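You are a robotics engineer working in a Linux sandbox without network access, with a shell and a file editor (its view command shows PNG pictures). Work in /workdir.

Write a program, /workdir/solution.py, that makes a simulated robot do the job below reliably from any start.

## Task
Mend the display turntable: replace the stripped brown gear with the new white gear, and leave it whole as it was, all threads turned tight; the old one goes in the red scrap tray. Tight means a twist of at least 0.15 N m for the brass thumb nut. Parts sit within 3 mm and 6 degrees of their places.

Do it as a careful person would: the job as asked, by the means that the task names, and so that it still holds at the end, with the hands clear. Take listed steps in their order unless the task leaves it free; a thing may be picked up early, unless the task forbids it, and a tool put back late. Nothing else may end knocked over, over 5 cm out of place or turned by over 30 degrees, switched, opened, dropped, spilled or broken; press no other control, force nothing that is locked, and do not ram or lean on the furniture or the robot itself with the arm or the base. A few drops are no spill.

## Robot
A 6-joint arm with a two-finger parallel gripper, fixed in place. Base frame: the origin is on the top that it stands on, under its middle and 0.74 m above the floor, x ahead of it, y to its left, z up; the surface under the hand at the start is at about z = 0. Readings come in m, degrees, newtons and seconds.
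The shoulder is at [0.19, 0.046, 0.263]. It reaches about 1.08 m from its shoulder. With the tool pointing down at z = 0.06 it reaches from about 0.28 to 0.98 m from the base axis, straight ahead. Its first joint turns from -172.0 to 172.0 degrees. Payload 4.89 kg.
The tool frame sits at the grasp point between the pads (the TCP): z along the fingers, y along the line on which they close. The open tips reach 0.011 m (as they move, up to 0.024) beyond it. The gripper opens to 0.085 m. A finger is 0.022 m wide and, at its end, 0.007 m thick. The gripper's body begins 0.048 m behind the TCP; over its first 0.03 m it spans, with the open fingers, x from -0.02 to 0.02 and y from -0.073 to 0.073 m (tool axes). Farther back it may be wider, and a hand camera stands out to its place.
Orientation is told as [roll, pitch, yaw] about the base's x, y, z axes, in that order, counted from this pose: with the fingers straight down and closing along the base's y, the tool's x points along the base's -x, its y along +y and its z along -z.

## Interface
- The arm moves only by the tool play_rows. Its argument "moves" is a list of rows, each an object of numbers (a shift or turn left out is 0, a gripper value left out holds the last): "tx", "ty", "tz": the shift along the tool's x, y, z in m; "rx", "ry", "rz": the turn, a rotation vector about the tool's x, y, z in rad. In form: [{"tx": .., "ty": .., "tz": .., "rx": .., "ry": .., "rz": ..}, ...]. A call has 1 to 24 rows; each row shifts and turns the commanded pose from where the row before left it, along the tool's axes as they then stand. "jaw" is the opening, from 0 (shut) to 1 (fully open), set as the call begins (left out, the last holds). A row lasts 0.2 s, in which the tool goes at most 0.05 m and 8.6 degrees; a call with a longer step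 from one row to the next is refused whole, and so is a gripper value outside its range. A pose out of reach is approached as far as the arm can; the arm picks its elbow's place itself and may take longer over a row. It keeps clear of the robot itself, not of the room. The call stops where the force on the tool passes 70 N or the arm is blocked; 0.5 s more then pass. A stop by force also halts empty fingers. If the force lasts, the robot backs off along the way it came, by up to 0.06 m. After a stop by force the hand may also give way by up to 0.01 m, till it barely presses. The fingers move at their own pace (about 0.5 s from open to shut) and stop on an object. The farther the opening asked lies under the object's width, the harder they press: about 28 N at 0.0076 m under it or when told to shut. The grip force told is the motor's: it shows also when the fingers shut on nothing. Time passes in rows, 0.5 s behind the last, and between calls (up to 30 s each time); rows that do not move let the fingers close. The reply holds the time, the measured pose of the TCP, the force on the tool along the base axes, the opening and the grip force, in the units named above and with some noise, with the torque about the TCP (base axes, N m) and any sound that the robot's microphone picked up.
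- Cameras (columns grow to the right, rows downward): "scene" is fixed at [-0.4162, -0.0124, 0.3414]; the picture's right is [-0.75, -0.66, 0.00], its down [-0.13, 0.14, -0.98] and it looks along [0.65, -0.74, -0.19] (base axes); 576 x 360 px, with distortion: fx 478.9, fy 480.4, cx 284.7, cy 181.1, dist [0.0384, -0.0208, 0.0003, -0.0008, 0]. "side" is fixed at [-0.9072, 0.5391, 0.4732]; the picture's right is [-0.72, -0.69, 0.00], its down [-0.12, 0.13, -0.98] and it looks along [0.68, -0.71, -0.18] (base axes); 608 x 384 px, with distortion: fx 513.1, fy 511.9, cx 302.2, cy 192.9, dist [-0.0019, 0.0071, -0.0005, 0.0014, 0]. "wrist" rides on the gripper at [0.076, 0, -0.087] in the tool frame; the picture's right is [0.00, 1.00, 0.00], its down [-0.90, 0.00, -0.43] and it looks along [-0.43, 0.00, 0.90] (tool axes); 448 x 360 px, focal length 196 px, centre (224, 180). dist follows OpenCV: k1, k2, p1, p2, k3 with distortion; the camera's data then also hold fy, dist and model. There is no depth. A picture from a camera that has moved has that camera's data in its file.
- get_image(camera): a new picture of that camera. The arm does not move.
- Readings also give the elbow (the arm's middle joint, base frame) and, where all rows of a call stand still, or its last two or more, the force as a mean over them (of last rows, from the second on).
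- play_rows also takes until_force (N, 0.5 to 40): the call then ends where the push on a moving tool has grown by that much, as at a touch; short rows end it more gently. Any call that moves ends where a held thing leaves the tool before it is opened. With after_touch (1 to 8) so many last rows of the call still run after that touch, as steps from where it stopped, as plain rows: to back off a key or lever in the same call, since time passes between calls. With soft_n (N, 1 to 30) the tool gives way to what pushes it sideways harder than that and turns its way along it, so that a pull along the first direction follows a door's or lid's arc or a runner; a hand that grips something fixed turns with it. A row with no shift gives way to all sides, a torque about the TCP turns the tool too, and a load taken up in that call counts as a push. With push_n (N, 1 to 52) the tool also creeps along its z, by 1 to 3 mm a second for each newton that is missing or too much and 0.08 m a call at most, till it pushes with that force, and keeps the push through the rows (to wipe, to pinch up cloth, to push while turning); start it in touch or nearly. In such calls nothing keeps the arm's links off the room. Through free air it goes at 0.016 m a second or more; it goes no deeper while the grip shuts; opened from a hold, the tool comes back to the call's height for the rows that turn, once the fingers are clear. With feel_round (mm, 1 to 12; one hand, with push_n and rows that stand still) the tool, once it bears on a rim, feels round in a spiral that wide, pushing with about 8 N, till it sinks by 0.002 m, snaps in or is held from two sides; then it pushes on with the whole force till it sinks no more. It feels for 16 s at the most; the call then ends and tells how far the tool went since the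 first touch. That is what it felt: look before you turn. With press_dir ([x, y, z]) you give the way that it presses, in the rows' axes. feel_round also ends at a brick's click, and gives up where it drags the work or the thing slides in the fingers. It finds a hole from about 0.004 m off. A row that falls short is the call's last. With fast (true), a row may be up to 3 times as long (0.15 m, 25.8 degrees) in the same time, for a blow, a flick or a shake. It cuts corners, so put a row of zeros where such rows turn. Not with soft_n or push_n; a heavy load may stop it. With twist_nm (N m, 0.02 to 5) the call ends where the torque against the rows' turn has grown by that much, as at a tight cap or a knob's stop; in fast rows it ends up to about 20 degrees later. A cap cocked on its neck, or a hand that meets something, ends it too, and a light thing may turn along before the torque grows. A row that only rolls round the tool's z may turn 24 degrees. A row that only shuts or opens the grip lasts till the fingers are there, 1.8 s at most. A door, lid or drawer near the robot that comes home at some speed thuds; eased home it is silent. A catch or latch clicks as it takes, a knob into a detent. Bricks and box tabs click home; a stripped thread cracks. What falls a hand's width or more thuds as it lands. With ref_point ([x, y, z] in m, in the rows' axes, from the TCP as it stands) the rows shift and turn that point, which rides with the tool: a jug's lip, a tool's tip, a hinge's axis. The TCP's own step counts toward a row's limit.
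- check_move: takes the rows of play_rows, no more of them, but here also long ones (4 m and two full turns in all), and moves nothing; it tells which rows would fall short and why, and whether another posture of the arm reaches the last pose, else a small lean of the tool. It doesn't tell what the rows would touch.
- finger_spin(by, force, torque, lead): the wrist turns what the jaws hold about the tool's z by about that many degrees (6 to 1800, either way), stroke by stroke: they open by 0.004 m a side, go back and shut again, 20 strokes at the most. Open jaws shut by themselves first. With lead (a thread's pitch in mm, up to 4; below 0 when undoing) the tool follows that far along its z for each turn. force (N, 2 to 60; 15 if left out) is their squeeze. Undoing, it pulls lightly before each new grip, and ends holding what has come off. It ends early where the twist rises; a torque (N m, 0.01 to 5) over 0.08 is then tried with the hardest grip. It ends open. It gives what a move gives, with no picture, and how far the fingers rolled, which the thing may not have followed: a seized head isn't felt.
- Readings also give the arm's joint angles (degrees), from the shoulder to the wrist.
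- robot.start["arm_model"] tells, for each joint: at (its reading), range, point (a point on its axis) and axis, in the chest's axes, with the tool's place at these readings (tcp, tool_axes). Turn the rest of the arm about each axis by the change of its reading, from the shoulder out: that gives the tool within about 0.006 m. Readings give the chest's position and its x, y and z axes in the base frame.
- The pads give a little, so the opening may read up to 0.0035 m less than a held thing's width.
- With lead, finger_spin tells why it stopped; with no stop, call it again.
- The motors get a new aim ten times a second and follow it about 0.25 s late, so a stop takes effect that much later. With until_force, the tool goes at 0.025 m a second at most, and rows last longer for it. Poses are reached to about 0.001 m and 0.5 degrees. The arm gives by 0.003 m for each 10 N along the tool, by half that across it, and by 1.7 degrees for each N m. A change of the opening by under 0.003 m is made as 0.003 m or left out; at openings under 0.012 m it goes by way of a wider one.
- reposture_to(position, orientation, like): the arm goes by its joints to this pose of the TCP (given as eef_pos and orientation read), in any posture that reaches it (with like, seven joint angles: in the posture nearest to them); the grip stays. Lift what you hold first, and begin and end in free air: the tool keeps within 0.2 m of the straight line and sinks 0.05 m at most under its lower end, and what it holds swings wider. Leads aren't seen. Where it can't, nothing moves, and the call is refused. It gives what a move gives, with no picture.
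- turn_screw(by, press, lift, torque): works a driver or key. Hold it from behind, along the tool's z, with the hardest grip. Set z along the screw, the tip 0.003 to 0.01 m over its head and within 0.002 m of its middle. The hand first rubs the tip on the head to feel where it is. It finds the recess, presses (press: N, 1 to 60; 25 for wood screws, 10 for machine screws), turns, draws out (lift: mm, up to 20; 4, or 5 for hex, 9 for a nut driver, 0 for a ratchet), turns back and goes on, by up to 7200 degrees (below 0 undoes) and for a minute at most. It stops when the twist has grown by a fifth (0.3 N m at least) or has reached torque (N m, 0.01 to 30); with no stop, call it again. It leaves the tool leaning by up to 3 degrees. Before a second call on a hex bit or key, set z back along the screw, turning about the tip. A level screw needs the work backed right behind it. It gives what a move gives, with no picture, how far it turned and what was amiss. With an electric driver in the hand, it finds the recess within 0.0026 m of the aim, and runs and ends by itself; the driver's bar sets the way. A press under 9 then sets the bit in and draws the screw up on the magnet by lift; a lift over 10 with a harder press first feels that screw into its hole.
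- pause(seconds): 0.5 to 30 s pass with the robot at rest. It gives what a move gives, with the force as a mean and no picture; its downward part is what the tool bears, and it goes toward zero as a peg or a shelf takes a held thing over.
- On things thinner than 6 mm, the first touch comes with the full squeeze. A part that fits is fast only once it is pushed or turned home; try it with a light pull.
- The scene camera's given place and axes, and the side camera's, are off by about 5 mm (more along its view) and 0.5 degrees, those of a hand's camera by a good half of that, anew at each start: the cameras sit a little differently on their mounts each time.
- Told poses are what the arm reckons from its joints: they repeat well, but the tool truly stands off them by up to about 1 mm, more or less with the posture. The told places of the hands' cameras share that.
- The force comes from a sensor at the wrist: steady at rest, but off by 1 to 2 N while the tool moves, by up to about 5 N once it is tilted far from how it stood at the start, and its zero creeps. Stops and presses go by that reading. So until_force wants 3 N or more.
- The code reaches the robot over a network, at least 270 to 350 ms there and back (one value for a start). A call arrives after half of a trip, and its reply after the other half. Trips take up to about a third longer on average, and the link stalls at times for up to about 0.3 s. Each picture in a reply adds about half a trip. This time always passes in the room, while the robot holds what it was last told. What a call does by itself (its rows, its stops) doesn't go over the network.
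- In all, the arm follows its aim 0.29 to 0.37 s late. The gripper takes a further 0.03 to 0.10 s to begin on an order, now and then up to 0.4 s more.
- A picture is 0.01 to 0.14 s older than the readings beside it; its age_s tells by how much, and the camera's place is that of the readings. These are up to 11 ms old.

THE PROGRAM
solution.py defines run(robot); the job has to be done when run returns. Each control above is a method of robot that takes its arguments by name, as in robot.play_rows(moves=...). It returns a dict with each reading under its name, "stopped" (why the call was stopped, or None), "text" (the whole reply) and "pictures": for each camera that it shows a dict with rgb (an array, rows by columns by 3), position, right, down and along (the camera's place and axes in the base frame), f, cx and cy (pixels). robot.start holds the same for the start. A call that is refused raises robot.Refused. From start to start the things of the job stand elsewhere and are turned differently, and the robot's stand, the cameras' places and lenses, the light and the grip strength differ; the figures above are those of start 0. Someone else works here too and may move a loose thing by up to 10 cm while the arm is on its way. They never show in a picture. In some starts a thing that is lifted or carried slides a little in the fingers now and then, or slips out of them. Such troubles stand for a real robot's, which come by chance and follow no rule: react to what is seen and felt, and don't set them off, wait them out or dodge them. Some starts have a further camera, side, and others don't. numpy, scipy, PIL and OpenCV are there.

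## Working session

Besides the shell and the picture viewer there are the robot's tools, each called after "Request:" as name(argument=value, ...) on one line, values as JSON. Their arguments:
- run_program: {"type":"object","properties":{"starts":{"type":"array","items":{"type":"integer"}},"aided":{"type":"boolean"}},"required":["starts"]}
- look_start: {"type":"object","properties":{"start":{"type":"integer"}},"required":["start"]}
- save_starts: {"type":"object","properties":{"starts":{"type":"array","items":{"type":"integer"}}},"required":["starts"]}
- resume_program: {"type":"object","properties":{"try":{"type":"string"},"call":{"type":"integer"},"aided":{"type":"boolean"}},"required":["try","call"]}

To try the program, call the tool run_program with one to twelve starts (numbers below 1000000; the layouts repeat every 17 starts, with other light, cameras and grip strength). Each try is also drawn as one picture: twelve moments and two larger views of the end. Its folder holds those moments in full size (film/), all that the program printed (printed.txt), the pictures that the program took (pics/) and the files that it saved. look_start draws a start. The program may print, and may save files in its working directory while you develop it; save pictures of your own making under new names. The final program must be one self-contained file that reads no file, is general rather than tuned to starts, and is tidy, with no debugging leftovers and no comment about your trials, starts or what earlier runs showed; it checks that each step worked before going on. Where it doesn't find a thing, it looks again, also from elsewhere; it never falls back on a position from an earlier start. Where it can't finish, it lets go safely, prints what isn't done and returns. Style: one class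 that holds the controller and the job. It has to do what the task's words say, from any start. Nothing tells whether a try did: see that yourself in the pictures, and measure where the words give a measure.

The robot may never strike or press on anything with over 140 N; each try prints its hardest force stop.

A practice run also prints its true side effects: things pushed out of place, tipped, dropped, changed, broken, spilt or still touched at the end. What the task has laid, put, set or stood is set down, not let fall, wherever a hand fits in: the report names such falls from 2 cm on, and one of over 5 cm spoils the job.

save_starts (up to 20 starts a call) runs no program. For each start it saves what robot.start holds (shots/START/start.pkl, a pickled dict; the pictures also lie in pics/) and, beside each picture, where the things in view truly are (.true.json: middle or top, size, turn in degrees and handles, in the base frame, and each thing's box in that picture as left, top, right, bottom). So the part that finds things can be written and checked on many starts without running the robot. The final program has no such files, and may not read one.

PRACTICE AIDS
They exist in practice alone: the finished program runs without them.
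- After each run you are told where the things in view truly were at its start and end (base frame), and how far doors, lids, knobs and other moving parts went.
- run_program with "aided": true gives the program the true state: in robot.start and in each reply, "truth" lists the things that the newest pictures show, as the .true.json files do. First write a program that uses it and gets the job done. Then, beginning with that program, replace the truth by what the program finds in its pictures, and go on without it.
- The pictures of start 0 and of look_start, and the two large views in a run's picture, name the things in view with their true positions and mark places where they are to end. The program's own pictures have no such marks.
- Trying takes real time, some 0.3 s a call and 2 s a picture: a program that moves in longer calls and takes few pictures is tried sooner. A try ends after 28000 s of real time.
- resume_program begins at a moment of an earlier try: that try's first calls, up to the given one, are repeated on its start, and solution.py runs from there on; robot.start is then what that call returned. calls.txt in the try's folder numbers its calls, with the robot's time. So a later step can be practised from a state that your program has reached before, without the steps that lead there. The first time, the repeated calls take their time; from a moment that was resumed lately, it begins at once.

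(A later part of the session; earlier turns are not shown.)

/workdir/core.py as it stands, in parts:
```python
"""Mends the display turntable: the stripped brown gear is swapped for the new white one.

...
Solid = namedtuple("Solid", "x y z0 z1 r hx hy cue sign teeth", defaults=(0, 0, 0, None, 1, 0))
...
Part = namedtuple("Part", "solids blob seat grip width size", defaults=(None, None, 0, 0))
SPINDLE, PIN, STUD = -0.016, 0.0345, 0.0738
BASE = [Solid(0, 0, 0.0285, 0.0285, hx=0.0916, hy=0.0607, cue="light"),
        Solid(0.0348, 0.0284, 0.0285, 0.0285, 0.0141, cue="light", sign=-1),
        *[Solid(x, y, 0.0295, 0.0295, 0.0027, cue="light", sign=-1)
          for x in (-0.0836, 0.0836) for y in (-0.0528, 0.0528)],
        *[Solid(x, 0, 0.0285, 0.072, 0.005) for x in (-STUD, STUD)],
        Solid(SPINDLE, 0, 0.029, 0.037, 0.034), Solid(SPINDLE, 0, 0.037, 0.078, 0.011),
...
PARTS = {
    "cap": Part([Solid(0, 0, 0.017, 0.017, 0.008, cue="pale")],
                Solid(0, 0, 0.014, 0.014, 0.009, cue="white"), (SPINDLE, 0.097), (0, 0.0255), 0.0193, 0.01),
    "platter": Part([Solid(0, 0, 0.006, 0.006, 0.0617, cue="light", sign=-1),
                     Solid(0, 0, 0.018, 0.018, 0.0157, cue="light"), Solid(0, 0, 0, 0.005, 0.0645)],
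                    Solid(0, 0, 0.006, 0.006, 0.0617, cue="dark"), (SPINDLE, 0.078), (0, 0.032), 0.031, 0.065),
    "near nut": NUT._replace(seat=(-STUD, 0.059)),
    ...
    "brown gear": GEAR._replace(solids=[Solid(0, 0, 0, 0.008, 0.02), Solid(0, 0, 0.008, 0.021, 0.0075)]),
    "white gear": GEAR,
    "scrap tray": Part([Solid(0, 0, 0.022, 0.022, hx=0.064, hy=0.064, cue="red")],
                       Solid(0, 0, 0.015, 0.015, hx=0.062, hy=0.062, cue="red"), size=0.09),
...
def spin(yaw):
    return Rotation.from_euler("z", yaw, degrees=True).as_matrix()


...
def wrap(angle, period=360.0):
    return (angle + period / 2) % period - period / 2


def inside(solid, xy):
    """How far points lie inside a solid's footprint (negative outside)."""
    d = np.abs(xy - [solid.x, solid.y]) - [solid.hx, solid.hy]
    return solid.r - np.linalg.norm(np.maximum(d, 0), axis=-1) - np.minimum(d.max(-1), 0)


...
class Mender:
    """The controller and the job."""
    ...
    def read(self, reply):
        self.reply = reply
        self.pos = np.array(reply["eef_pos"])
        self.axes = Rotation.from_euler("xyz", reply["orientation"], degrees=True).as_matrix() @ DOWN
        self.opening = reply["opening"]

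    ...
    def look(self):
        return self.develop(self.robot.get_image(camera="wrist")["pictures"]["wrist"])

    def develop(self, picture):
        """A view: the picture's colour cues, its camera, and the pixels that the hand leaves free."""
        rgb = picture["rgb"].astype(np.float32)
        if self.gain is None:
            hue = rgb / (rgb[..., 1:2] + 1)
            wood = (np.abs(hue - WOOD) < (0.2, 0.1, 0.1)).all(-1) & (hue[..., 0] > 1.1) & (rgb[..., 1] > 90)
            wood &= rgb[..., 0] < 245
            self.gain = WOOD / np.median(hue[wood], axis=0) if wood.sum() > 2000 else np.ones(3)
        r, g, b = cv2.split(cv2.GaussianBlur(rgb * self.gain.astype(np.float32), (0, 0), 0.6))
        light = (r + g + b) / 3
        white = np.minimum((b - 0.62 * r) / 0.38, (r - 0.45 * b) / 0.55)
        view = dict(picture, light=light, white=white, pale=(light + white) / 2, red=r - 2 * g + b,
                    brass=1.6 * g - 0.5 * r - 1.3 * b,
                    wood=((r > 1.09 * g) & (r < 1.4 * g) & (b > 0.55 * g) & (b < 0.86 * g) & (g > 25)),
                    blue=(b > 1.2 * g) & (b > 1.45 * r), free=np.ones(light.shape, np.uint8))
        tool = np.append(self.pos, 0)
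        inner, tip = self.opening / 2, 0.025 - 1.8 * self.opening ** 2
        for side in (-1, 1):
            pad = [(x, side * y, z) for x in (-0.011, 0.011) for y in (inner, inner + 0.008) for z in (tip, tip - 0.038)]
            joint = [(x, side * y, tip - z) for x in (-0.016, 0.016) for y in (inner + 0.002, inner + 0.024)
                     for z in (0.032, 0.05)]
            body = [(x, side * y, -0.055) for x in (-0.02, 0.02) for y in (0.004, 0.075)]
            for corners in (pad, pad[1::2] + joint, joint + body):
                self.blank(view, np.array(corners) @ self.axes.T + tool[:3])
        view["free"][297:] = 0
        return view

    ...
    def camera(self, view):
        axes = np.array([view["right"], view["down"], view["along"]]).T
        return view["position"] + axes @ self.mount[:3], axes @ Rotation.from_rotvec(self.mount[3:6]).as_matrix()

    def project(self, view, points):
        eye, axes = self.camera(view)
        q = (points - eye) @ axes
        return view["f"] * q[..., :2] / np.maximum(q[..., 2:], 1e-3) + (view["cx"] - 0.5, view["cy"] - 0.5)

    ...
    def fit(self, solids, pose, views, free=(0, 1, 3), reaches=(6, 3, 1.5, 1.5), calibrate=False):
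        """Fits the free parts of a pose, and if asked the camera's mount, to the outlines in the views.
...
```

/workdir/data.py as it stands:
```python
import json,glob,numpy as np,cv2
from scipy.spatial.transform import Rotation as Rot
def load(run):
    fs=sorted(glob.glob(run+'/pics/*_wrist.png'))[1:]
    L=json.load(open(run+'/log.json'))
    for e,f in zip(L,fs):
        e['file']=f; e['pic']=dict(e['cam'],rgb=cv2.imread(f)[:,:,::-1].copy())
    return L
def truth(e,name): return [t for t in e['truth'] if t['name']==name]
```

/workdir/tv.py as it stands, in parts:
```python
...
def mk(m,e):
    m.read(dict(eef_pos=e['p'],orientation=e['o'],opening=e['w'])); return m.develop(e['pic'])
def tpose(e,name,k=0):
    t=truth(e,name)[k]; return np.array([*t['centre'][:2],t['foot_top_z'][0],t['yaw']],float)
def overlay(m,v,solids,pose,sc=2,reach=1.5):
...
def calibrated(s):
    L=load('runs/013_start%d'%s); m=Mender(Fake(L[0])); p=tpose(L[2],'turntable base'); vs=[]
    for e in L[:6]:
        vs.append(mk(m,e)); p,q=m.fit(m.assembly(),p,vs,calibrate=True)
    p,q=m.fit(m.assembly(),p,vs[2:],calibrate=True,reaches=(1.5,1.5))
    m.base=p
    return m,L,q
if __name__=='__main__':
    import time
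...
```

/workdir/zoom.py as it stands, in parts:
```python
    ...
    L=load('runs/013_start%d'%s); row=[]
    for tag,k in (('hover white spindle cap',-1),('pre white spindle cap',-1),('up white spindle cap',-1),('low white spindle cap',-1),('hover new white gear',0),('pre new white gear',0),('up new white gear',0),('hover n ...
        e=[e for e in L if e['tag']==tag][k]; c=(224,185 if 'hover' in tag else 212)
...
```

View /workdir/tmp/m.png

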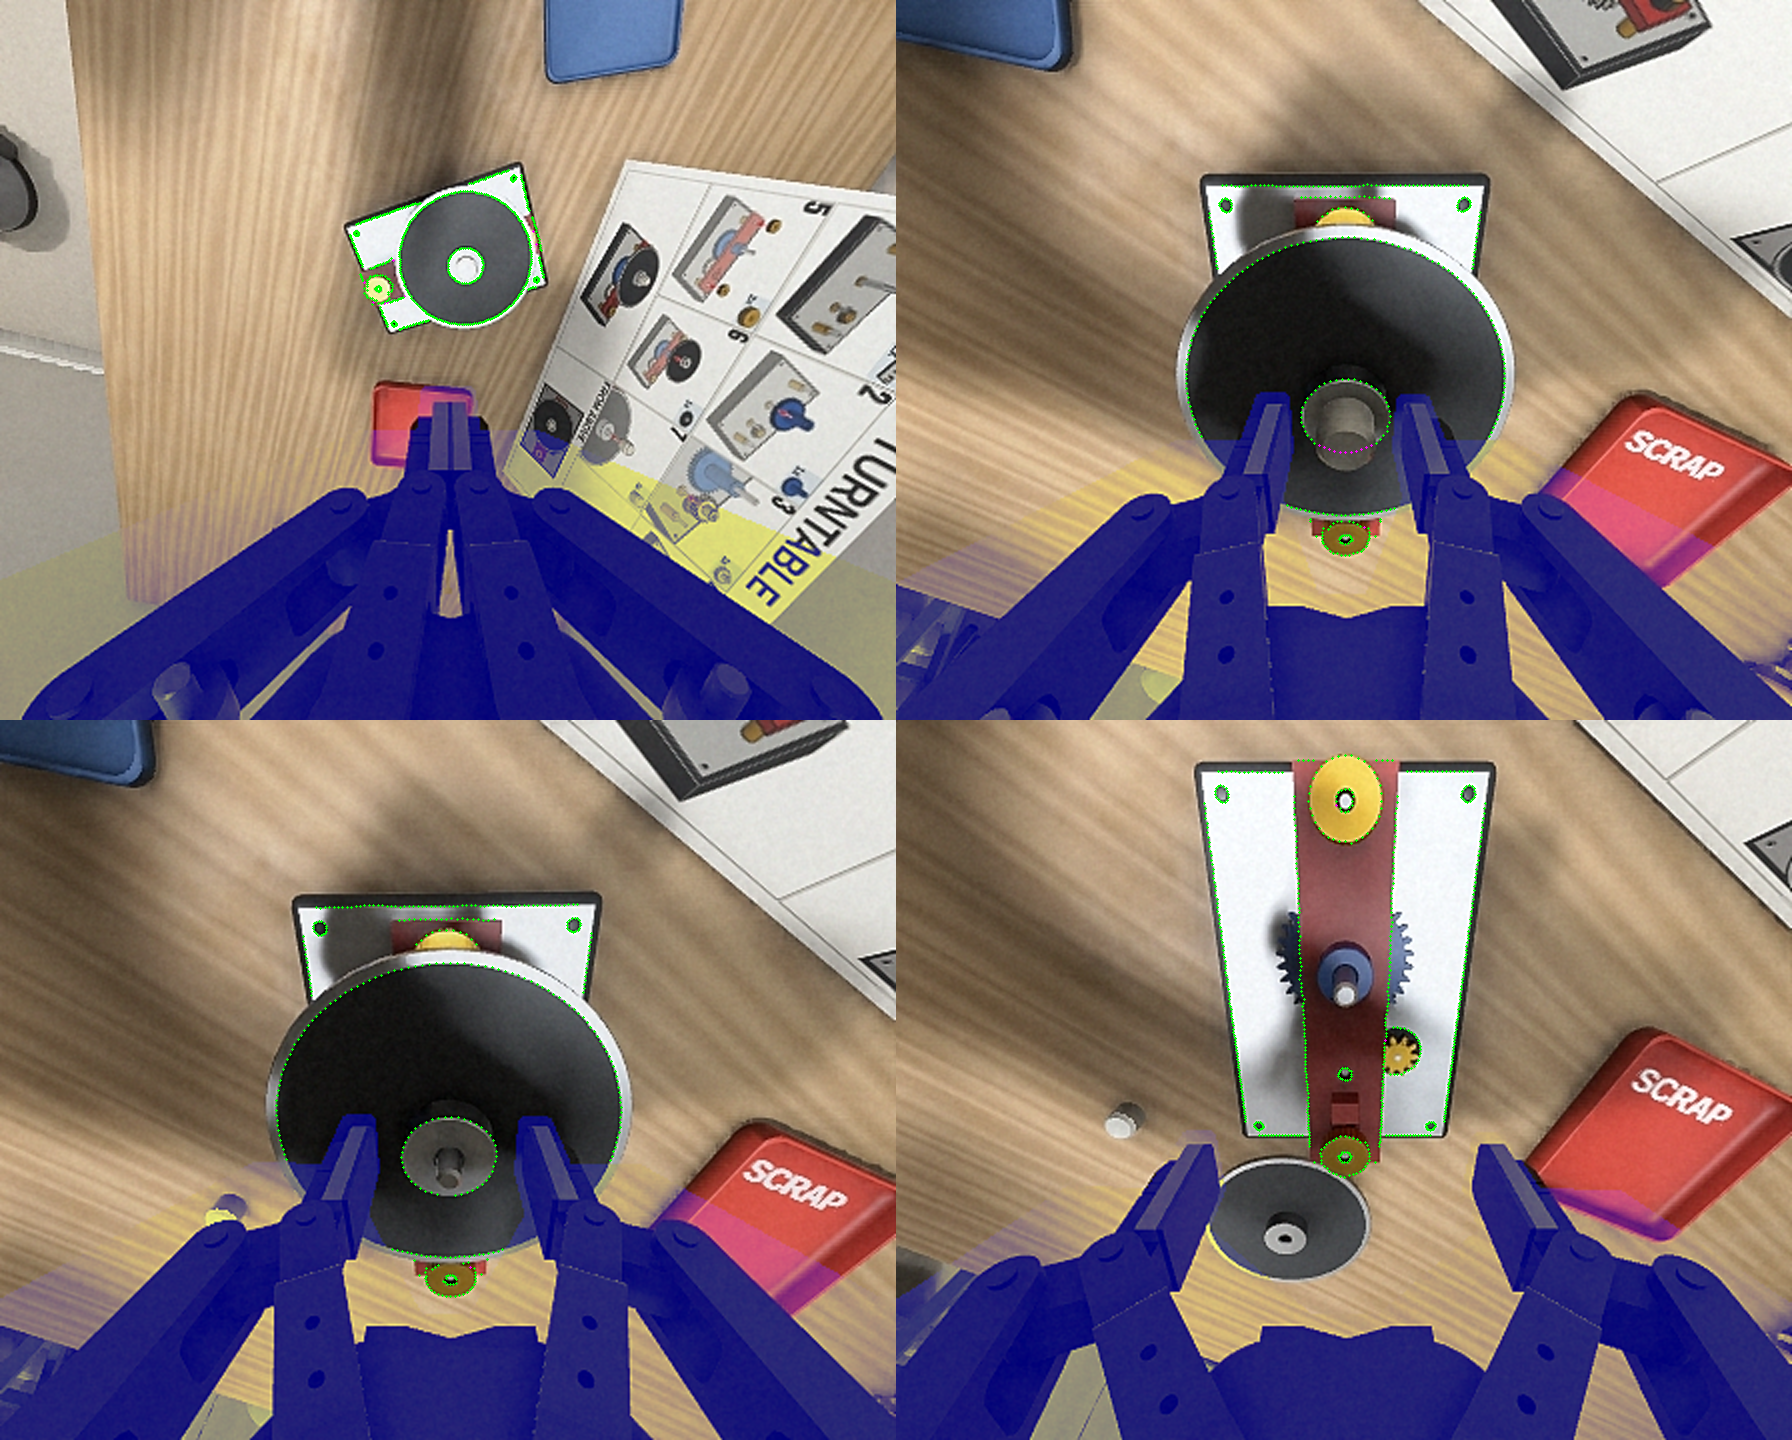

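```bash
cd /workdir; python3 - <<'E'
s=open('core.py').read()
s=s.replace('''for x in (-0.016, 0.016) for y in (inner + 0.002, inner + 0.024)
                     for z in (0.032, 0.05)]
            body = [(x, side * y, -0.055) for x in (-0.02, 0.02) for y in (0.004, 0.075)]''','''for x in (-0.012, 0.012) for y in (inner + 0.002, inner + 0.02)
                     for z in (0.034, 0.05)]
            body = [(x, side * y, -0.055) for x in (-0.018, 0.018) for y in (0.012, 0.068)]''')
s=s.replace('''cue="dark"), (SPINDLE''','''cue="white"), (SPINDLE''')
s=s.replace('''    "scrap tray": Part(''','''    "turntable": Part(BASE, Solid(0, 0, 0.04, 0.04, hx=0.1, hy=0.07, cue="white"), size=0.12),
    "scrap tray": Part(''')
s+='''
    def from_above(self, view, images, corner, count, cell, z):
        """The images resampled on a level grid, indexed by x then y, and where the view covers it."""
        steps = np.arange(count) * cell
        grid = np.stack(np.broadcast_arrays(corner[0] + steps[:, None], corner[1] + steps, z), -1)
        pixels = self.project(view, grid).astype(np.float32)
        seen = cv2.remap(view["free"].astype(np.float32), pixels, None, cv2.INTER_NEAREST)
        return [seen * cv2.remap(i.astype(np.float32), pixels, None, cv2.INTER_LINEAR) for i in images], seen

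    def spots(self, view, name):
        """Poses, best first, at which a patch of the part's colour and shape lies on bare ground."""
        blob = PARTS[name].blob
        eye = self.camera(view)[0]
        half = 1.4 * eye[2]
        cell = max(min(blob.r + blob.hy, 0.03) / 6, half / 250)
        corner, count = eye[:2] - half, int(2 * half / cell)
        tint = np.clip(view[blob.cue] / (view["light"] + 20), 0, 0.6) / 0.6
        (tint, ground), seen = self.from_above(view, [tint, view["wood"] | view["blue"]], corner, count, cell, blob.z0)
        gap = 0.004 + 0.05 * blob.z0 + 0.1 * blob.hy
        steps = np.arange(-(n := int((blob.r + blob.hx + blob.hy / 2 + 3 * gap) / cell) + 1), n + 1) * cell
        grid = np.stack(np.broadcast_arrays(steps[:, None], steps), -1)
        yaws, scores = np.arange(0, 1 if blob.r else 90 if blob.hx == blob.hy else 180, 6), []
        for yaw in yaws:
            depth = inside(blob, grid @ spin(yaw)[:2, :2])
            core, band = (k / np.float32(k.sum()) for k in (depth > 0, (depth < -gap / 2) & (depth > -2.5 * gap)))
            mean = lambda image, kernel: cv2.filter2D(image, -1, kernel, borderType=cv2.BORDER_CONSTANT)
            around = np.maximum(mean(seen, band), 0.6)
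            scores.append((mean(tint, core) - mean(tint, band) / around) * mean(ground, band) / around)
        score, turn = np.max(scores, 0), np.argmax(scores, 0)
        peaks = np.argwhere((score == cv2.dilate(score, np.ones((n, n)))) & (score > 0.12))
        return [np.array([*(corner + cell * np.array([i, j])), 0, yaws[turn[i, j]], score[i, j]])
                for i, j in sorted(peaks, key=lambda p: -score[tuple(p)])[:3]]
'''
open('core.py','w').write(s)
E
cat > td.py <<'E'
from tv import *
import pickle,time
names={'turntable':'turntable base','scrap tray':'red scrap tray','white gear':'new white gear','cap':'white spindle cap','platter':'turntable platter'}
def rep(m,v,name,T):
    c=m.spots(v,name); t=(T.get('centre') or T.get('top')) if T else None
    return name[:5]+' '+' '.join('%.2f(%s)'%(p[4],'%d'%(np.linalg.norm(p[:2]-t[:2])*1000)+('/%d'%wrap(p[3]-T['yaw'],180 if name=='turntable' else 90) if name in('turntable','scrap tray') and np.linalg.norm(p[:2]-t[:2])<0.05 else '') if t else '?') for p in c)
if __name__=='__main__':
  for s in range(17):
    st=pickle.load(open('shots/%d/start.pkl'%s,'rb')); T={}
    for f in glob.glob('shots/%d/pics/*.true.json'%s):
        d=json.load(open(f)); d=d if isinstance(d,list) else d.get('things',d)
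        for t in d: T[t['name']]=t
    class R: start=st
    m=Mender(R); v=m.develop(st['pictures']['wrist']); t=time.time()
    print(s,m.gain,' | '.join(rep(m,v,n,T[names[n]]) for n in ('turntable','scrap tray','white gear')),round(time.time()-t,1))
  for s in (2,5,6,7):
    m,L,q=calibrated(s); T={}
    for e in L:
        for t in e['truth']: T[t['name']]=t
        if e['tag'] in('survey',) or e is L[2]: ns=('turntable','scrap tray','white gear')
        elif e['tag']=='cal2': ns=('turntable','cap','platter')
        elif e['tag'].startswith('find') and L.index(e)>20: ns=('white gear','cap','platter')
        else: continue
        v=mk(m,e); print(s,e['tag'][:15],' | '.join(rep(m,v,n,T.get(names[n])) for n in ns))
E
python3 td.py
```

```text
0 [0.92 1.01 1.06] turnt 0.47(29/31) 0.29(352) 0.24(243) | scrap 0.18(547) | white 0.35(290) 0.28(247) 0.25(424) 0.6
1 [0.99 1.01 1.04] turnt 0.33(241) 0.17(368) 0.16(687) | scrap  | white 0.39(4) 0.25(328) 0.20(139) 0.5
2 [0.99 1.01 1.03] turnt 0.41(614) 0.25(429) 0.25(210) | scrap 0.36(10/-2) 0.16(526) | white 0.37(1) 0.33(208) 0.27(101) 0.5
3 [0.94 1.01 1.01] turnt 0.63(16/2) 0.38(489) 0.34(341) | scrap 0.68(3/1) 0.18(534) | white 0.41(6) 0.30(231) 0.27(78) 0.8
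4 [1.02 1.01 1.04] turnt 0.69(10/2) 0.28(299) 0.19(247) | scrap 0.57(21/-22) 0.15(488) | white 0.33(2) 0.22(104) 0.20(442) 0.6
5 [1.01 1.01 0.99] turnt 0.47(4/-4) 0.24(427) 0.21(725) | scrap 0.83(5/2) | white 0.35(5) 0.29(370) 0.28(159) 0.9
6 [0.98 1.01 1.02] turnt 0.41(16/-63) 0.39(439) 0.25(405) | scrap 0.12(101) 0.12(97) 0.12(101) | white 0.45(7) 0.26(464) 0.25(131) 0.5
7 [1.   1.01 1.01] turnt 0.56(13/2) 0.45(301) 0.32(464) | scrap 0.52(2/1) | white 0.31(453) 0.28(66) 0.27(267) 0.6
8 [0.99 1.01 1.02] turnt 0.61(7/-7) 0.33(415) 0.32(638) | scrap 0.61(13/12) 0.16(552) | white 0.28(180) 0.24(420) 0.23(387) 0.9
9 [1.   1.01 1.1 ] turnt 0.43(463) 0.39(22/76) 0.33(486) | scrap 0.31(43/26) | white 0.34(437) 0.22(238) 0.20(379) 0.5
10 [1.01 1.01 1.04] turnt 0.35(399) 0.28(251) 0.19(748) | scrap 0.14(512) | white 0.31(3) 0.23(265) 0.22(171) 0.8
11 [1.01 1.01 1.04] turnt 0.33(505) 0.31(713) 0.19(747) | scrap 0.74(20/3) | white 0.19(652) 0.18(1035) 0.16(225) 0.4
12 [0.97 1.01 1.08] turnt 0.72(8/-5) 0.29(544) 0.24(265) | scrap 0.16(540) | white 0.32(76) 0.32(2) 0.28(101) 0.5
13 [1.02 1.01 0.98] turnt 0.44(11/-6) 0.29(461) 0.28(524) | scrap 0.42(9/-6) | white 0.33(547) 0.24(359) 0.23(424) 0.4
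14 [0.95 1.01 1.07] turnt 0.26(383) 0.20(792) 0.15(398) | scrap 0.14(443) 0.14(730) | white 0.29(254) 0.28(333) 0.26(2) 0.5
15 [0.98 1.01 1.04] turnt 0.58(11/0) 0.21(759) 0.21(263) | scrap 0.87(2/-2) 0.19(518) | white 0.30(1) 0.30(210) 0.27(295) 0.8
16 [0.99 1.01 1.06] turnt 0.40(480) 0.34(17/84) 0.21(243) | scrap 0.45(29/-39) | white 0.30(231) 0.25(629) 0.24(406) 0.5
2 survey turnt 0.66(14/-5) 0.23(442) 0.14(234) | scrap 0.26(22/16) | white 0.20(346) 0.19(291) 0.19(400)
2 survey turnt 0.62(9/-11) 0.33(247) 0.28(236) | scrap 0.83(3/-2) 0.14(522) | white 0.37(0) 0.27(96) 0.26(976)
2 cal turnt 0.64(10/-11) 0.35(266) 0.22(235) | scrap 0.62(4/-2) | white 0.20(346) 0.20(404) 0.20(201)
2 cal2 turnt 0.36(18/1) 0.27(211) 0.18(231) | cap 0.75(1) 0.29(151) 0.27(250) | platt 0.20(441) 0.19(185) 0.16(244)
2 cal2 turnt 0.35(12/-5) 0.27(193) | cap 0.27(285) 0.26(252) 0.23(173) | platt 0.55(20) 0.16(169) 0.15(251)
2 cal2 turnt 0.38(8/-23) 0.24(182) | cap 0.75(1) 0.31(392) 0.26(64) | platt 0.42(5) 0.18(222) 0.16(254)
2 find new white  white 0.51(290) 0.38(0) 0.35(384) | cap 0.62(2) 0.39(504) 0.36(497) | platt 0.23(426) 0.23(232) 0.16(576)
2 find new white  white 0.81(2) 0.41(143) 0.21(93) | cap 0.43(5) 0.35(324) 0.28(298) | platt 0.15(325) 0.14(138) 0.13(176)
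2 find white spin white 0.42(291) 0.29(295) 0.27(483) | cap 0.89(0) 0.34(239) 0.25(241) | platt 0.52(11) 0.23(235) 0.18(194)
2 find white spin white 0.41(220) 0.26(295) 0.21(202) | cap 0.87(0) 0.32(282) 0.23(113) | platt 0.51(16) 0.21(245) 0.17(189)
2 find turntable  white 0.40(306) 0.20(282) 0.19(194) | cap 0.81(1) 0.42(288) 0.30(262) | platt 0.34(3) 0.24(147) 0.19(207)
5 survey turnt 0.61(11/-4) 0.31(626) 0.23(210) | scrap 0.40(52) | white 0.25(376) 0.19(194) 0.17(187)
5 survey turnt 0.63(4/-4) 0.33(232) 0.30(656) | scrap 0.85(4/2) 0.15(489) 0.14(703) | white 0.33(2) 0.27(236) 0.24(162)
5 cal turnt 0.60(2/2) 0.30(272) 0.23(371) | scrap 0.74(5/-4) | white 0.26(20) 0.20(429) 0.19(379)
5 cal2 turnt 0.29(101) 0.28(228) 0.27(6/-10) | cap 0.28(280) 0.27(204) 0.25(313) | platt 0.50(7) 0.25(372) 0.21(236)
5 cal2 turnt 0.31(18/-4) 0.27(110) | cap 0.72(1) 0.25(89) 0.24(207) | platt 0.46(5) 0.21(331) 0.18(241)
5 cal2 turnt 0.26(115) 0.22(20/56) | cap 0.26(87) 0.24(203) 0.22(276) | platt 0.43(0) 0.21(415) 0.18(169)
5 find new white  white 0.48(1) 0.47(285) 0.30(322) | cap 0.62(2) 0.35(636) 0.33(282) | platt 0.35(326) 0.29(14) 0.20(435)
5 find new white  white 0.75(1) 0.29(240) 0.22(230) | cap 0.49(308) 0.30(304) 0.27(168) | platt 0.29(376) 0.23(133) 0.17(55)
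5 find white spin white 0.38(288) 0.21(384) 0.20(192) | cap 0.84(0) 0.31(236) 0.27(218) | platt 0.46(16) 0.26(140) 0.24(257)
5 find turntable  white 0.31(312) 0.24(373) 0.14(676) | cap 0.89(1) 0.22(233) 0.18(189) | platt 0.35(3) 0.27(254) 0.19(301)
6 survey turnt 0.57(9/-3) 0.25(182) 0.16(343) | scrap 0.28(13/11) | white 0.18(433) 0.17(464) 0.16(212)
6 survey turnt 0.64(10/-3) 0.39(254) 0.30(681) | scrap 0.85(2/-1) 0.17(523) | white 0.39(171) 0.28(71) 0.26(173)
6 cal turnt 0.65(12/3) 0.34(361) 0.33(277) | scrap 0.53(3/-1) | white 0.20(436) 0.19(464) 0.18(683)
6 cal2 turnt 0.28(18/3) 0.19(202) 0.16(221) | cap 0.25(155) 0.24(445) 0.24(249) | platt 0.21(411) 0.20(469) 0.16(138)
6 cal2 turnt 0.36(3/-3) | cap 0.65(1) 0.28(196) 0.25(405) | platt 0.20(52) 0.15(213) 0.15(228)
6 cal2 turnt 0.26(16/-3) 0.18(112) | cap 0.52(1) 0.36(332) 0.28(82) | platt 0.32(24) 0.17(210) 0.16(201)
6 find new white  white 0.51(362) 0.40(4) 0.35(107) | cap 0.46(6) 0.29(486) 0.27(519) | platt 0.22(577) 0.20(284) 0.20(474)
6 find new white  white 0.75(1) 0.31(150) 0.22(103) | cap 0.29(125) 0.28(6) 0.24(187) | platt 0.36(135) 0.20(323) 0.16(179)
6 find white spin white 0.43(361) 0.28(455) 0.22(277) | cap 0.81(0) 0.35(254) 0.34(140) | platt 0.29(242) 0.25(222) 0.25(137)
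6 find turntable  white 0.36(383) 0.24(460) 0.23(398) | cap 0.93(0) 0.37(280) 0.24(347) | platt 0.28(138) 0.26(4) 0.19(268)
7 survey turnt 0.70(4/2) 0.23(314) 0.18(345) | scrap  | white 0.27(3) 0.24(56) 0.21(270)
7 survey turnt 0.68(5/2) 0.39(315) 0.29(642) | scrap 0.74(5/1) 0.15(561) | white 0.37(431) 0.32(205) 0.31(349)
7 cal turnt 0.71(0/2) 0.21(417) 0.17(294) | scrap 0.64(7/1) | white 0.37(1) 0.25(269) 0.24(477)
7 cal2 turnt 0.43(15/2) 0.14(182) | cap 0.28(283) 0.27(187) 0.26(379) | platt 0.19(162) 0.18(445) 0.16(164)
7 cal2 turnt 0.43(3/-10) 0.23(164) 0.21(213) | cap 0.27(284) 0.27(72) 0.26(228) | platt 0.50(7) 0.18(454) 0.18(147)
7 cal2 turnt 0.43(14/-4) 0.31(171) | cap 0.40(106) 0.29(68) 0.28(223) | platt 0.36(2) 0.19(243) 0.15(143)
7 find new white  white 0.30(0) 0.30(275) 0.28(280) | cap 0.53(3) 0.39(286) 0.39(173) | platt 0.37(16) 0.24(444) 0.23(417)
7 find new white  white 0.68(1) 0.42(74) 0.35(167) | cap 0.79(1) 0.31(74) 0.31(89) | platt 0.20(223) 0.18(358) 0.16(215)
7 find white spin white 0.81(1) 0.41(80) 0.29(186) | cap 0.79(0) 0.27(295) 0.24(238) | platt 0.35(6) 0.28(171) 0.21(258)
7 find turntable  white 0.35(89) 0.26(319) 0.22(260) | cap 0.73(0) 0.37(222) 0.35(315) | platt 0.26(172) 0.26(3) 0.18(159)
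```

```bash
cd /workdir; python3 - <<'E'
s=open('core.py').read()
s=s.replace('''(r - 0.45 * b) / 0.55)''','''(r - 0.6 * b) / 0.4)''')
s=s.replace('''                    brass=1.6 * g - 0.5 * r - 1.3 * b,
                    wood=((r > 1.09 * g) & (r < 1.4 * g) & (b > 0.55 * g) & (b < 0.86 * g) & (g > 25)),
                    blue=(b > 1.2 * g) & (b > 1.45 * r), free=np.ones(light.shape, np.uint8))
''','''                    brass=1.6 * g - 0.5 * r - 1.3 * b, blue=b - r, dark=white * np.clip((170 - light) / 60, 0, 1),
                    wood=(r > 1.07 * g) & (r < 1.4 * g) & (b > 0.55 * g) & (b < 0.86 * g) & (g > 25),
                    free=np.ones(light.shape, np.uint8))
''')
s=s.replace('''0.0617, cue="white"), (SPINDLE''','''0.0617, cue="dark"), (SPINDLE''')
s=s.replace('''    "scrap tray": Part(''','''    "spares tray": Part([Solid(0, 0, 0.002, 0.011, hx=0.06, hy=0.06, cue="blue")],
                        Solid(0, 0, 0.008, 0.008, hx=0.06, hy=0.06, cue="blue"), size=0.085),
    "scrap tray": Part(''')
s=s.replace('''    def spots(self, view, name):
        """Poses, best first, at which a patch of the part's colour and shape lies on bare ground."""''','''    def spots(self, view, name, z=0.0):
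        """Poses at height z, best first, at which a patch of the part's colour and shape stands out."""''')
s=s.replace('''        (tint, ground), seen = self.from_above(view, [tint, view["wood"] | view["blue"]], corner, count, cell, blob.z0)
''','''        ground = view["wood"] | (view["blue"] > 0.35 * view["light"]) | (z > 0.01)
        (tint, ground), seen = self.from_above(view, [tint, ground], corner, count, cell, z + blob.z0)
''')
s=s.replace('''        return [np.array([*(corner + cell * np.array([i, j])), 0, yaws[turn[i, j]], score[i, j]])
                for i, j in sorted(peaks, key=lambda p: -score[tuple(p)])[:3]]''','''        return [np.array([*(corner + cell * np.array([i, j])), z, yaws[turn[i, j]], score[i, j]])
                for i, j in sorted(peaks, key=lambda p: -score[tuple(p)])[:5]]''')
open('core.py','w').write(s)
E
cat > td.py <<'E'
from tv import *
import pickle,time
names={'turntable':'turntable base','scrap tray':'red scrap tray','spares tray':'blue spares tray','white gear':'new white gear','cap':'white spindle cap','platter':'turntable platter'}
def rep(m,v,name,T,z=0):
    c=m.spots(v,name,z); t=(T.get('centre') or T.get('top')) if T else None; out=[]; bad=(0,0)
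    for p in c:
        f,q=m.fit(PARTS[name].solids,p[:4],[v],free=(0,1) if PARTS[name].blob.r else (0,1,3))
        d=np.linalg.norm(f[:2]-t[:2]) if t else 9
        if d<0.02: out.append('T%.2f q%.2f d%.1f'%(p[4],q,d*1000))
        elif q*p[4]>bad[0]*bad[1]: bad=(p[4],q)
    return name[:5]+' '+' '.join(out)+' [%.2f q%.2f]'%bad
if __name__=='__main__':
  for s in range(17):
    st=pickle.load(open('shots/%d/start.pkl'%s,'rb')); T={}
    for f in glob.glob('shots/%d/pics/*.true.json'%s):
        d=json.load(open(f)); d=d if isinstance(d,list) else d.get('things',d)
        for t in d: T[t['name']]=t
    class R: start=st
    m=Mender(R); v=m.develop(st['pictures']['wrist']); t=time.time()
    print(s,' | '.join(rep(m,v,n,T[names[n]],z) for n,z in (('platter',0.078),('scrap tray',0),('spares tray',0),('white gear',0.004))))
  for s in (2,5,6,7):
    m,L,q=calibrated(s); T={}
    for e in L:
        for t in e['truth']: T[t['name']]=t
        if e['tag'] in('survey',): ns=('spares tray','scrap tray','white gear')
        elif e['tag'].startswith('find') and L.index(e)>20: ns=('white gear','cap','platter')
        else: continue
        v=mk(m,e); print(s,e['tag'][:15],' | '.join(rep(m,v,n,T.get(names[n]),T[names[n]]['foot_top_z'][0] if n=='white gear' else 0) for n in ns))
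E
python3 td.py
```

```text
0 platt T0.66 q0.46 d4.6 [0.31 q0.15] | scrap  [0.18 q0.36] | spare T0.58 q0.47 d3.0 [0.33 q0.27] | white T0.43 q0.87 d0.8 [0.24 q0.48]
1 platt  [0.33 q0.12] | scrap  [0.13 q0.39] | spare T0.56 q0.99 d2.6 [0.40 q0.15] | white T0.84 q0.44 d3.5 [0.25 q0.37]
2 platt  [0.40 q0.06] | scrap T0.36 q0.66 d9.3 [0.16 q0.36] | spare T0.78 q0.52 d4.5 [0.20 q0.33] | white T0.66 q0.68 d1.3 [0.35 q0.53]
3 platt T0.79 q0.97 d2.0 [0.34 q0.24] | scrap T0.68 q0.43 d2.5 [0.18 q0.42] | spare T0.69 q0.90 d6.1 [0.34 q0.27] | white T0.72 q0.76 d4.4 [0.25 q0.46]
4 platt T0.68 q0.96 d3.3 [0.34 q0.23] | scrap T0.57 q0.32 d16.4 [0.15 q0.57] | spare T0.73 q0.98 d2.1 [0.00 q0.00] | white T0.75 q0.76 d4.4 [0.20 q0.42]Traceback (most recent call last):
  File "/workdir/td.py", line 20, in <module>
    print(s,' | '.join(rep(m,v,n,T[names[n]],z) for n,z in (('platter',0.078),('scrap tray',0),('spares tray',0),('white gear',0.004))))
            ~~~~~~~~~~^^^^^^^^^^^^^^^^^^^^^^^^^^^^^^^^^^^^^^^^^^^^^^^^^^^^^^^^^^^^^^^^^^^^^^^^^^^^^^^^^^^^^^^^^^^^^^^^^^^^^^^^^^^^^^^^^
  File "/workdir/td.py", line 20, in <genexpr>
    print(s,' | '.join(rep(m,v,n,T[names[n]],z) for n,z in (('platter',0.078),('scrap tray',0),('spares tray',0),('white gear',0.004))))
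                                 ~^^^^^^^^^^
KeyError: 'blue spares tray'
```

```bash
cd /workdir; sed -i "s/rep(m,v,n,T\[names\[n\]\],z)/rep(m,v,n,T.get(names[n]),z)/" td.py; python3 td.py | tail -n +6
```

```text
5 platt T0.72 q0.63 d1.7 [0.27 q0.51] | scrap T0.83 q0.84 d7.5 [0.00 q0.00] | spare  [0.56 q0.69] | white T0.58 q1.00 d4.1 [0.28 q0.84]
6 platt T0.77 q0.93 d3.8 [0.39 q0.16] | scrap  [0.00 q0.00] | spare  [0.32 q0.13] | white T0.55 q0.94 d1.1 [0.19 q0.55]
7 platt T0.79 q0.96 d2.0 [0.34 q0.30] | scrap T0.52 q0.59 d6.7 [0.00 q0.00] | spare T0.54 q0.79 d6.0 [0.19 q0.36] | white T0.51 q0.52 d0.7 [0.34 q0.38]
8 platt T0.67 q0.95 d3.6 [0.22 q0.51] | scrap T0.61 q0.65 d10.4 [0.16 q0.29] | spare T0.64 q0.99 d3.2 [0.38 q0.28] | white T0.50 q0.88 d3.3 [0.22 q0.49]
9 platt T0.76 q0.67 d3.8 [0.40 q0.28] | scrap  [0.31 q0.29] | spare  [0.00 q0.00] | white  [0.22 q0.67]
10 platt  [0.34 q0.25] | scrap  [0.16 q0.43] | spare T0.56 q1.00 d2.4 [0.39 q0.23] | white T0.70 q0.88 d2.9 [0.22 q0.31]
11 platt  [0.23 q0.09] | scrap T0.74 q0.67 d7.3 [0.00 q0.00] | spare  [0.00 q0.00] | white  [0.18 q0.32]
12 platt T0.66 q0.56 d3.0 [0.37 q0.21] | scrap  [0.16 q0.16] | spare T0.58 q0.87 d3.1 [0.36 q0.31] | white T0.64 q0.57 d2.7 [0.24 q0.55]
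13 platt  [0.30 q0.25] | scrap T0.42 q0.39 d4.5 [0.00 q0.00] | spare  [0.00 q0.00] | white  [0.20 q0.47]
14 platt  [0.13 q0.25] | scrap  [0.15 q0.61] | spare T0.64 q0.73 d1.6 [0.50 q0.25] | white T0.66 q0.54 d2.1 [0.30 q0.26]
15 platt T0.63 q1.00 d2.1 [0.44 q0.26] | scrap T0.87 q0.51 d0.8 [0.19 q0.37] | spare  [0.75 q0.72] | white T0.45 q0.85 d2.9 [0.29 q0.50]
16 platt T0.71 q0.66 d8.8 [0.28 q0.23] | scrap  [0.45 q0.18] | spare T0.23 q0.98 d11.7 [0.25 q0.13] | white  [0.23 q0.64]
2 survey spare  [0.00 q0.00] | scrap T0.26 q0.70 d4.0 [0.00 q0.00] | white  [0.19 q0.29]
2 survey spare  [0.70 q0.74] | scrap T0.83 q0.50 d2.4 [0.14 q0.43] | white T0.72 q0.44 d0.3 [0.20 q0.44]
2 find new white  white T0.77 q0.53 d1.3 [0.51 q0.23] | cap T0.62 q0.50 d1.6 [0.39 q0.56] | platt  [0.12 q0.16]
2 find new white  white T0.81 q0.62 d1.6 [0.41 q0.37] | cap T0.43 q1.00 d0.9 [0.35 q0.37] | platt  [0.00 q0.00]
2 find white spin white  [0.27 q0.25] | cap T0.89 q0.62 d0.5 [0.23 q0.42] | platt T0.55 q1.00 d0.3 [0.00 q0.00]
2 find white spin white  [0.28 q0.49] | cap T0.87 q0.83 d1.5 [0.23 q0.38] | platt T0.51 q0.33 d6.9 [0.00 q0.00]
2 find turntable  white  [0.20 q0.36] | cap T0.81 q0.67 d0.8 [0.28 q0.50] | platt T0.47 q1.00 d0.4 [0.00 q0.00]
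5 survey spare T0.38 q0.96 d1.5 [0.00 q0.00] | scrap  [0.00 q0.00] | white  [0.17 q0.57]
5 survey spare T0.73 q0.75 d2.0 [0.49 q0.28] | scrap T0.85 q0.68 d0.9 [0.15 q0.42] | white T0.59 q0.94 d2.4 [0.19 q0.35]
5 find new white  white T0.80 q0.74 d1.0 [0.27 q0.45] | cap T0.63 q0.50 d5.4 [0.35 q0.41] | platt T0.35 q0.99 d2.8 [0.45 q0.14]
5 find new white  white T0.75 q0.72 d2.1 [0.22 q0.24] | cap  [0.50 q0.42] | platt  [0.15 q0.35]
5 find white spin white  [0.37 q0.21] | cap T0.84 q0.79 d0.7 [0.32 q0.50] | platt T0.47 q1.00 d1.3 [0.00 q0.00]
5 find turntable  white  [0.24 q0.32] | cap T0.89 q0.79 d0.6 [0.22 q0.33] | platt T0.49 q1.00 d1.1 [0.00 q0.00]
6 survey spare  [0.00 q0.00] | scrap T0.28 q0.84 d2.7 [0.00 q0.00] | white  [0.18 q0.46]
6 survey spare  [0.75 q0.73] | scrap T0.85 q0.54 d2.3 [0.17 q0.40] | white T0.45 q0.66 d4.1 [0.38 q0.45]
6 find new white  white T0.71 q0.46 d3.5 [0.51 q0.28] | cap T0.46 q0.50 d3.7 [0.25 q0.46] | platt  [0.19 q0.16]
6 find new white  white T0.75 q0.49 d2.3 [0.31 q0.50] | cap T0.28 q0.00 d0.9 [0.23 q0.33] | platt  [0.34 q0.34]
6 find white spin white  [0.42 q0.19] | cap T0.81 q0.71 d2.0 [0.25 q0.58] | platt T0.29 q0.24 d11.2 [0.12 q0.14]
6 find turntable  white  [0.23 q0.24] | cap T0.93 q0.46 d1.3 [0.37 q0.38] | platt T0.40 q1.00 d1.9 [0.00 q0.00]
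7 survey spare T0.30 q0.95 d1.8 [0.00 q0.00] | scrap  [0.00 q0.00] | white T0.66 q0.54 d1.9 [0.21 q0.34]
7 survey spare T0.65 q0.73 d4.0 [0.49 q0.22] | scrap T0.74 q0.57 d1.2 [0.15 q0.34] | white T0.60 q0.62 d2.5 [0.37 q0.49]
7 find new white  white T0.67 q0.50 d3.2 [0.28 q0.43] | cap T0.53 q0.71 d5.4 [0.31 q0.50] | platt T0.39 q0.37 d6.2 [0.00 q0.00]
7 find new white  white T0.68 q0.71 d2.4 [0.28 q0.48] | cap T0.79 q0.76 d1.1 [0.31 q0.78] | platt  [0.00 q0.00]
7 find white spin white T0.81 q0.57 d3.0 [0.29 q0.39] | cap T0.80 q0.71 d1.4 [0.23 q0.42] | platt T0.45 q1.00 d1.4 [0.00 q0.00]
7 find turntable  white  [0.23 q0.37] | cap T0.73 q0.46 d0.2 [0.37 q0.67] | platt T0.41 q1.00 d0.8 [0.00 q0.00]
```

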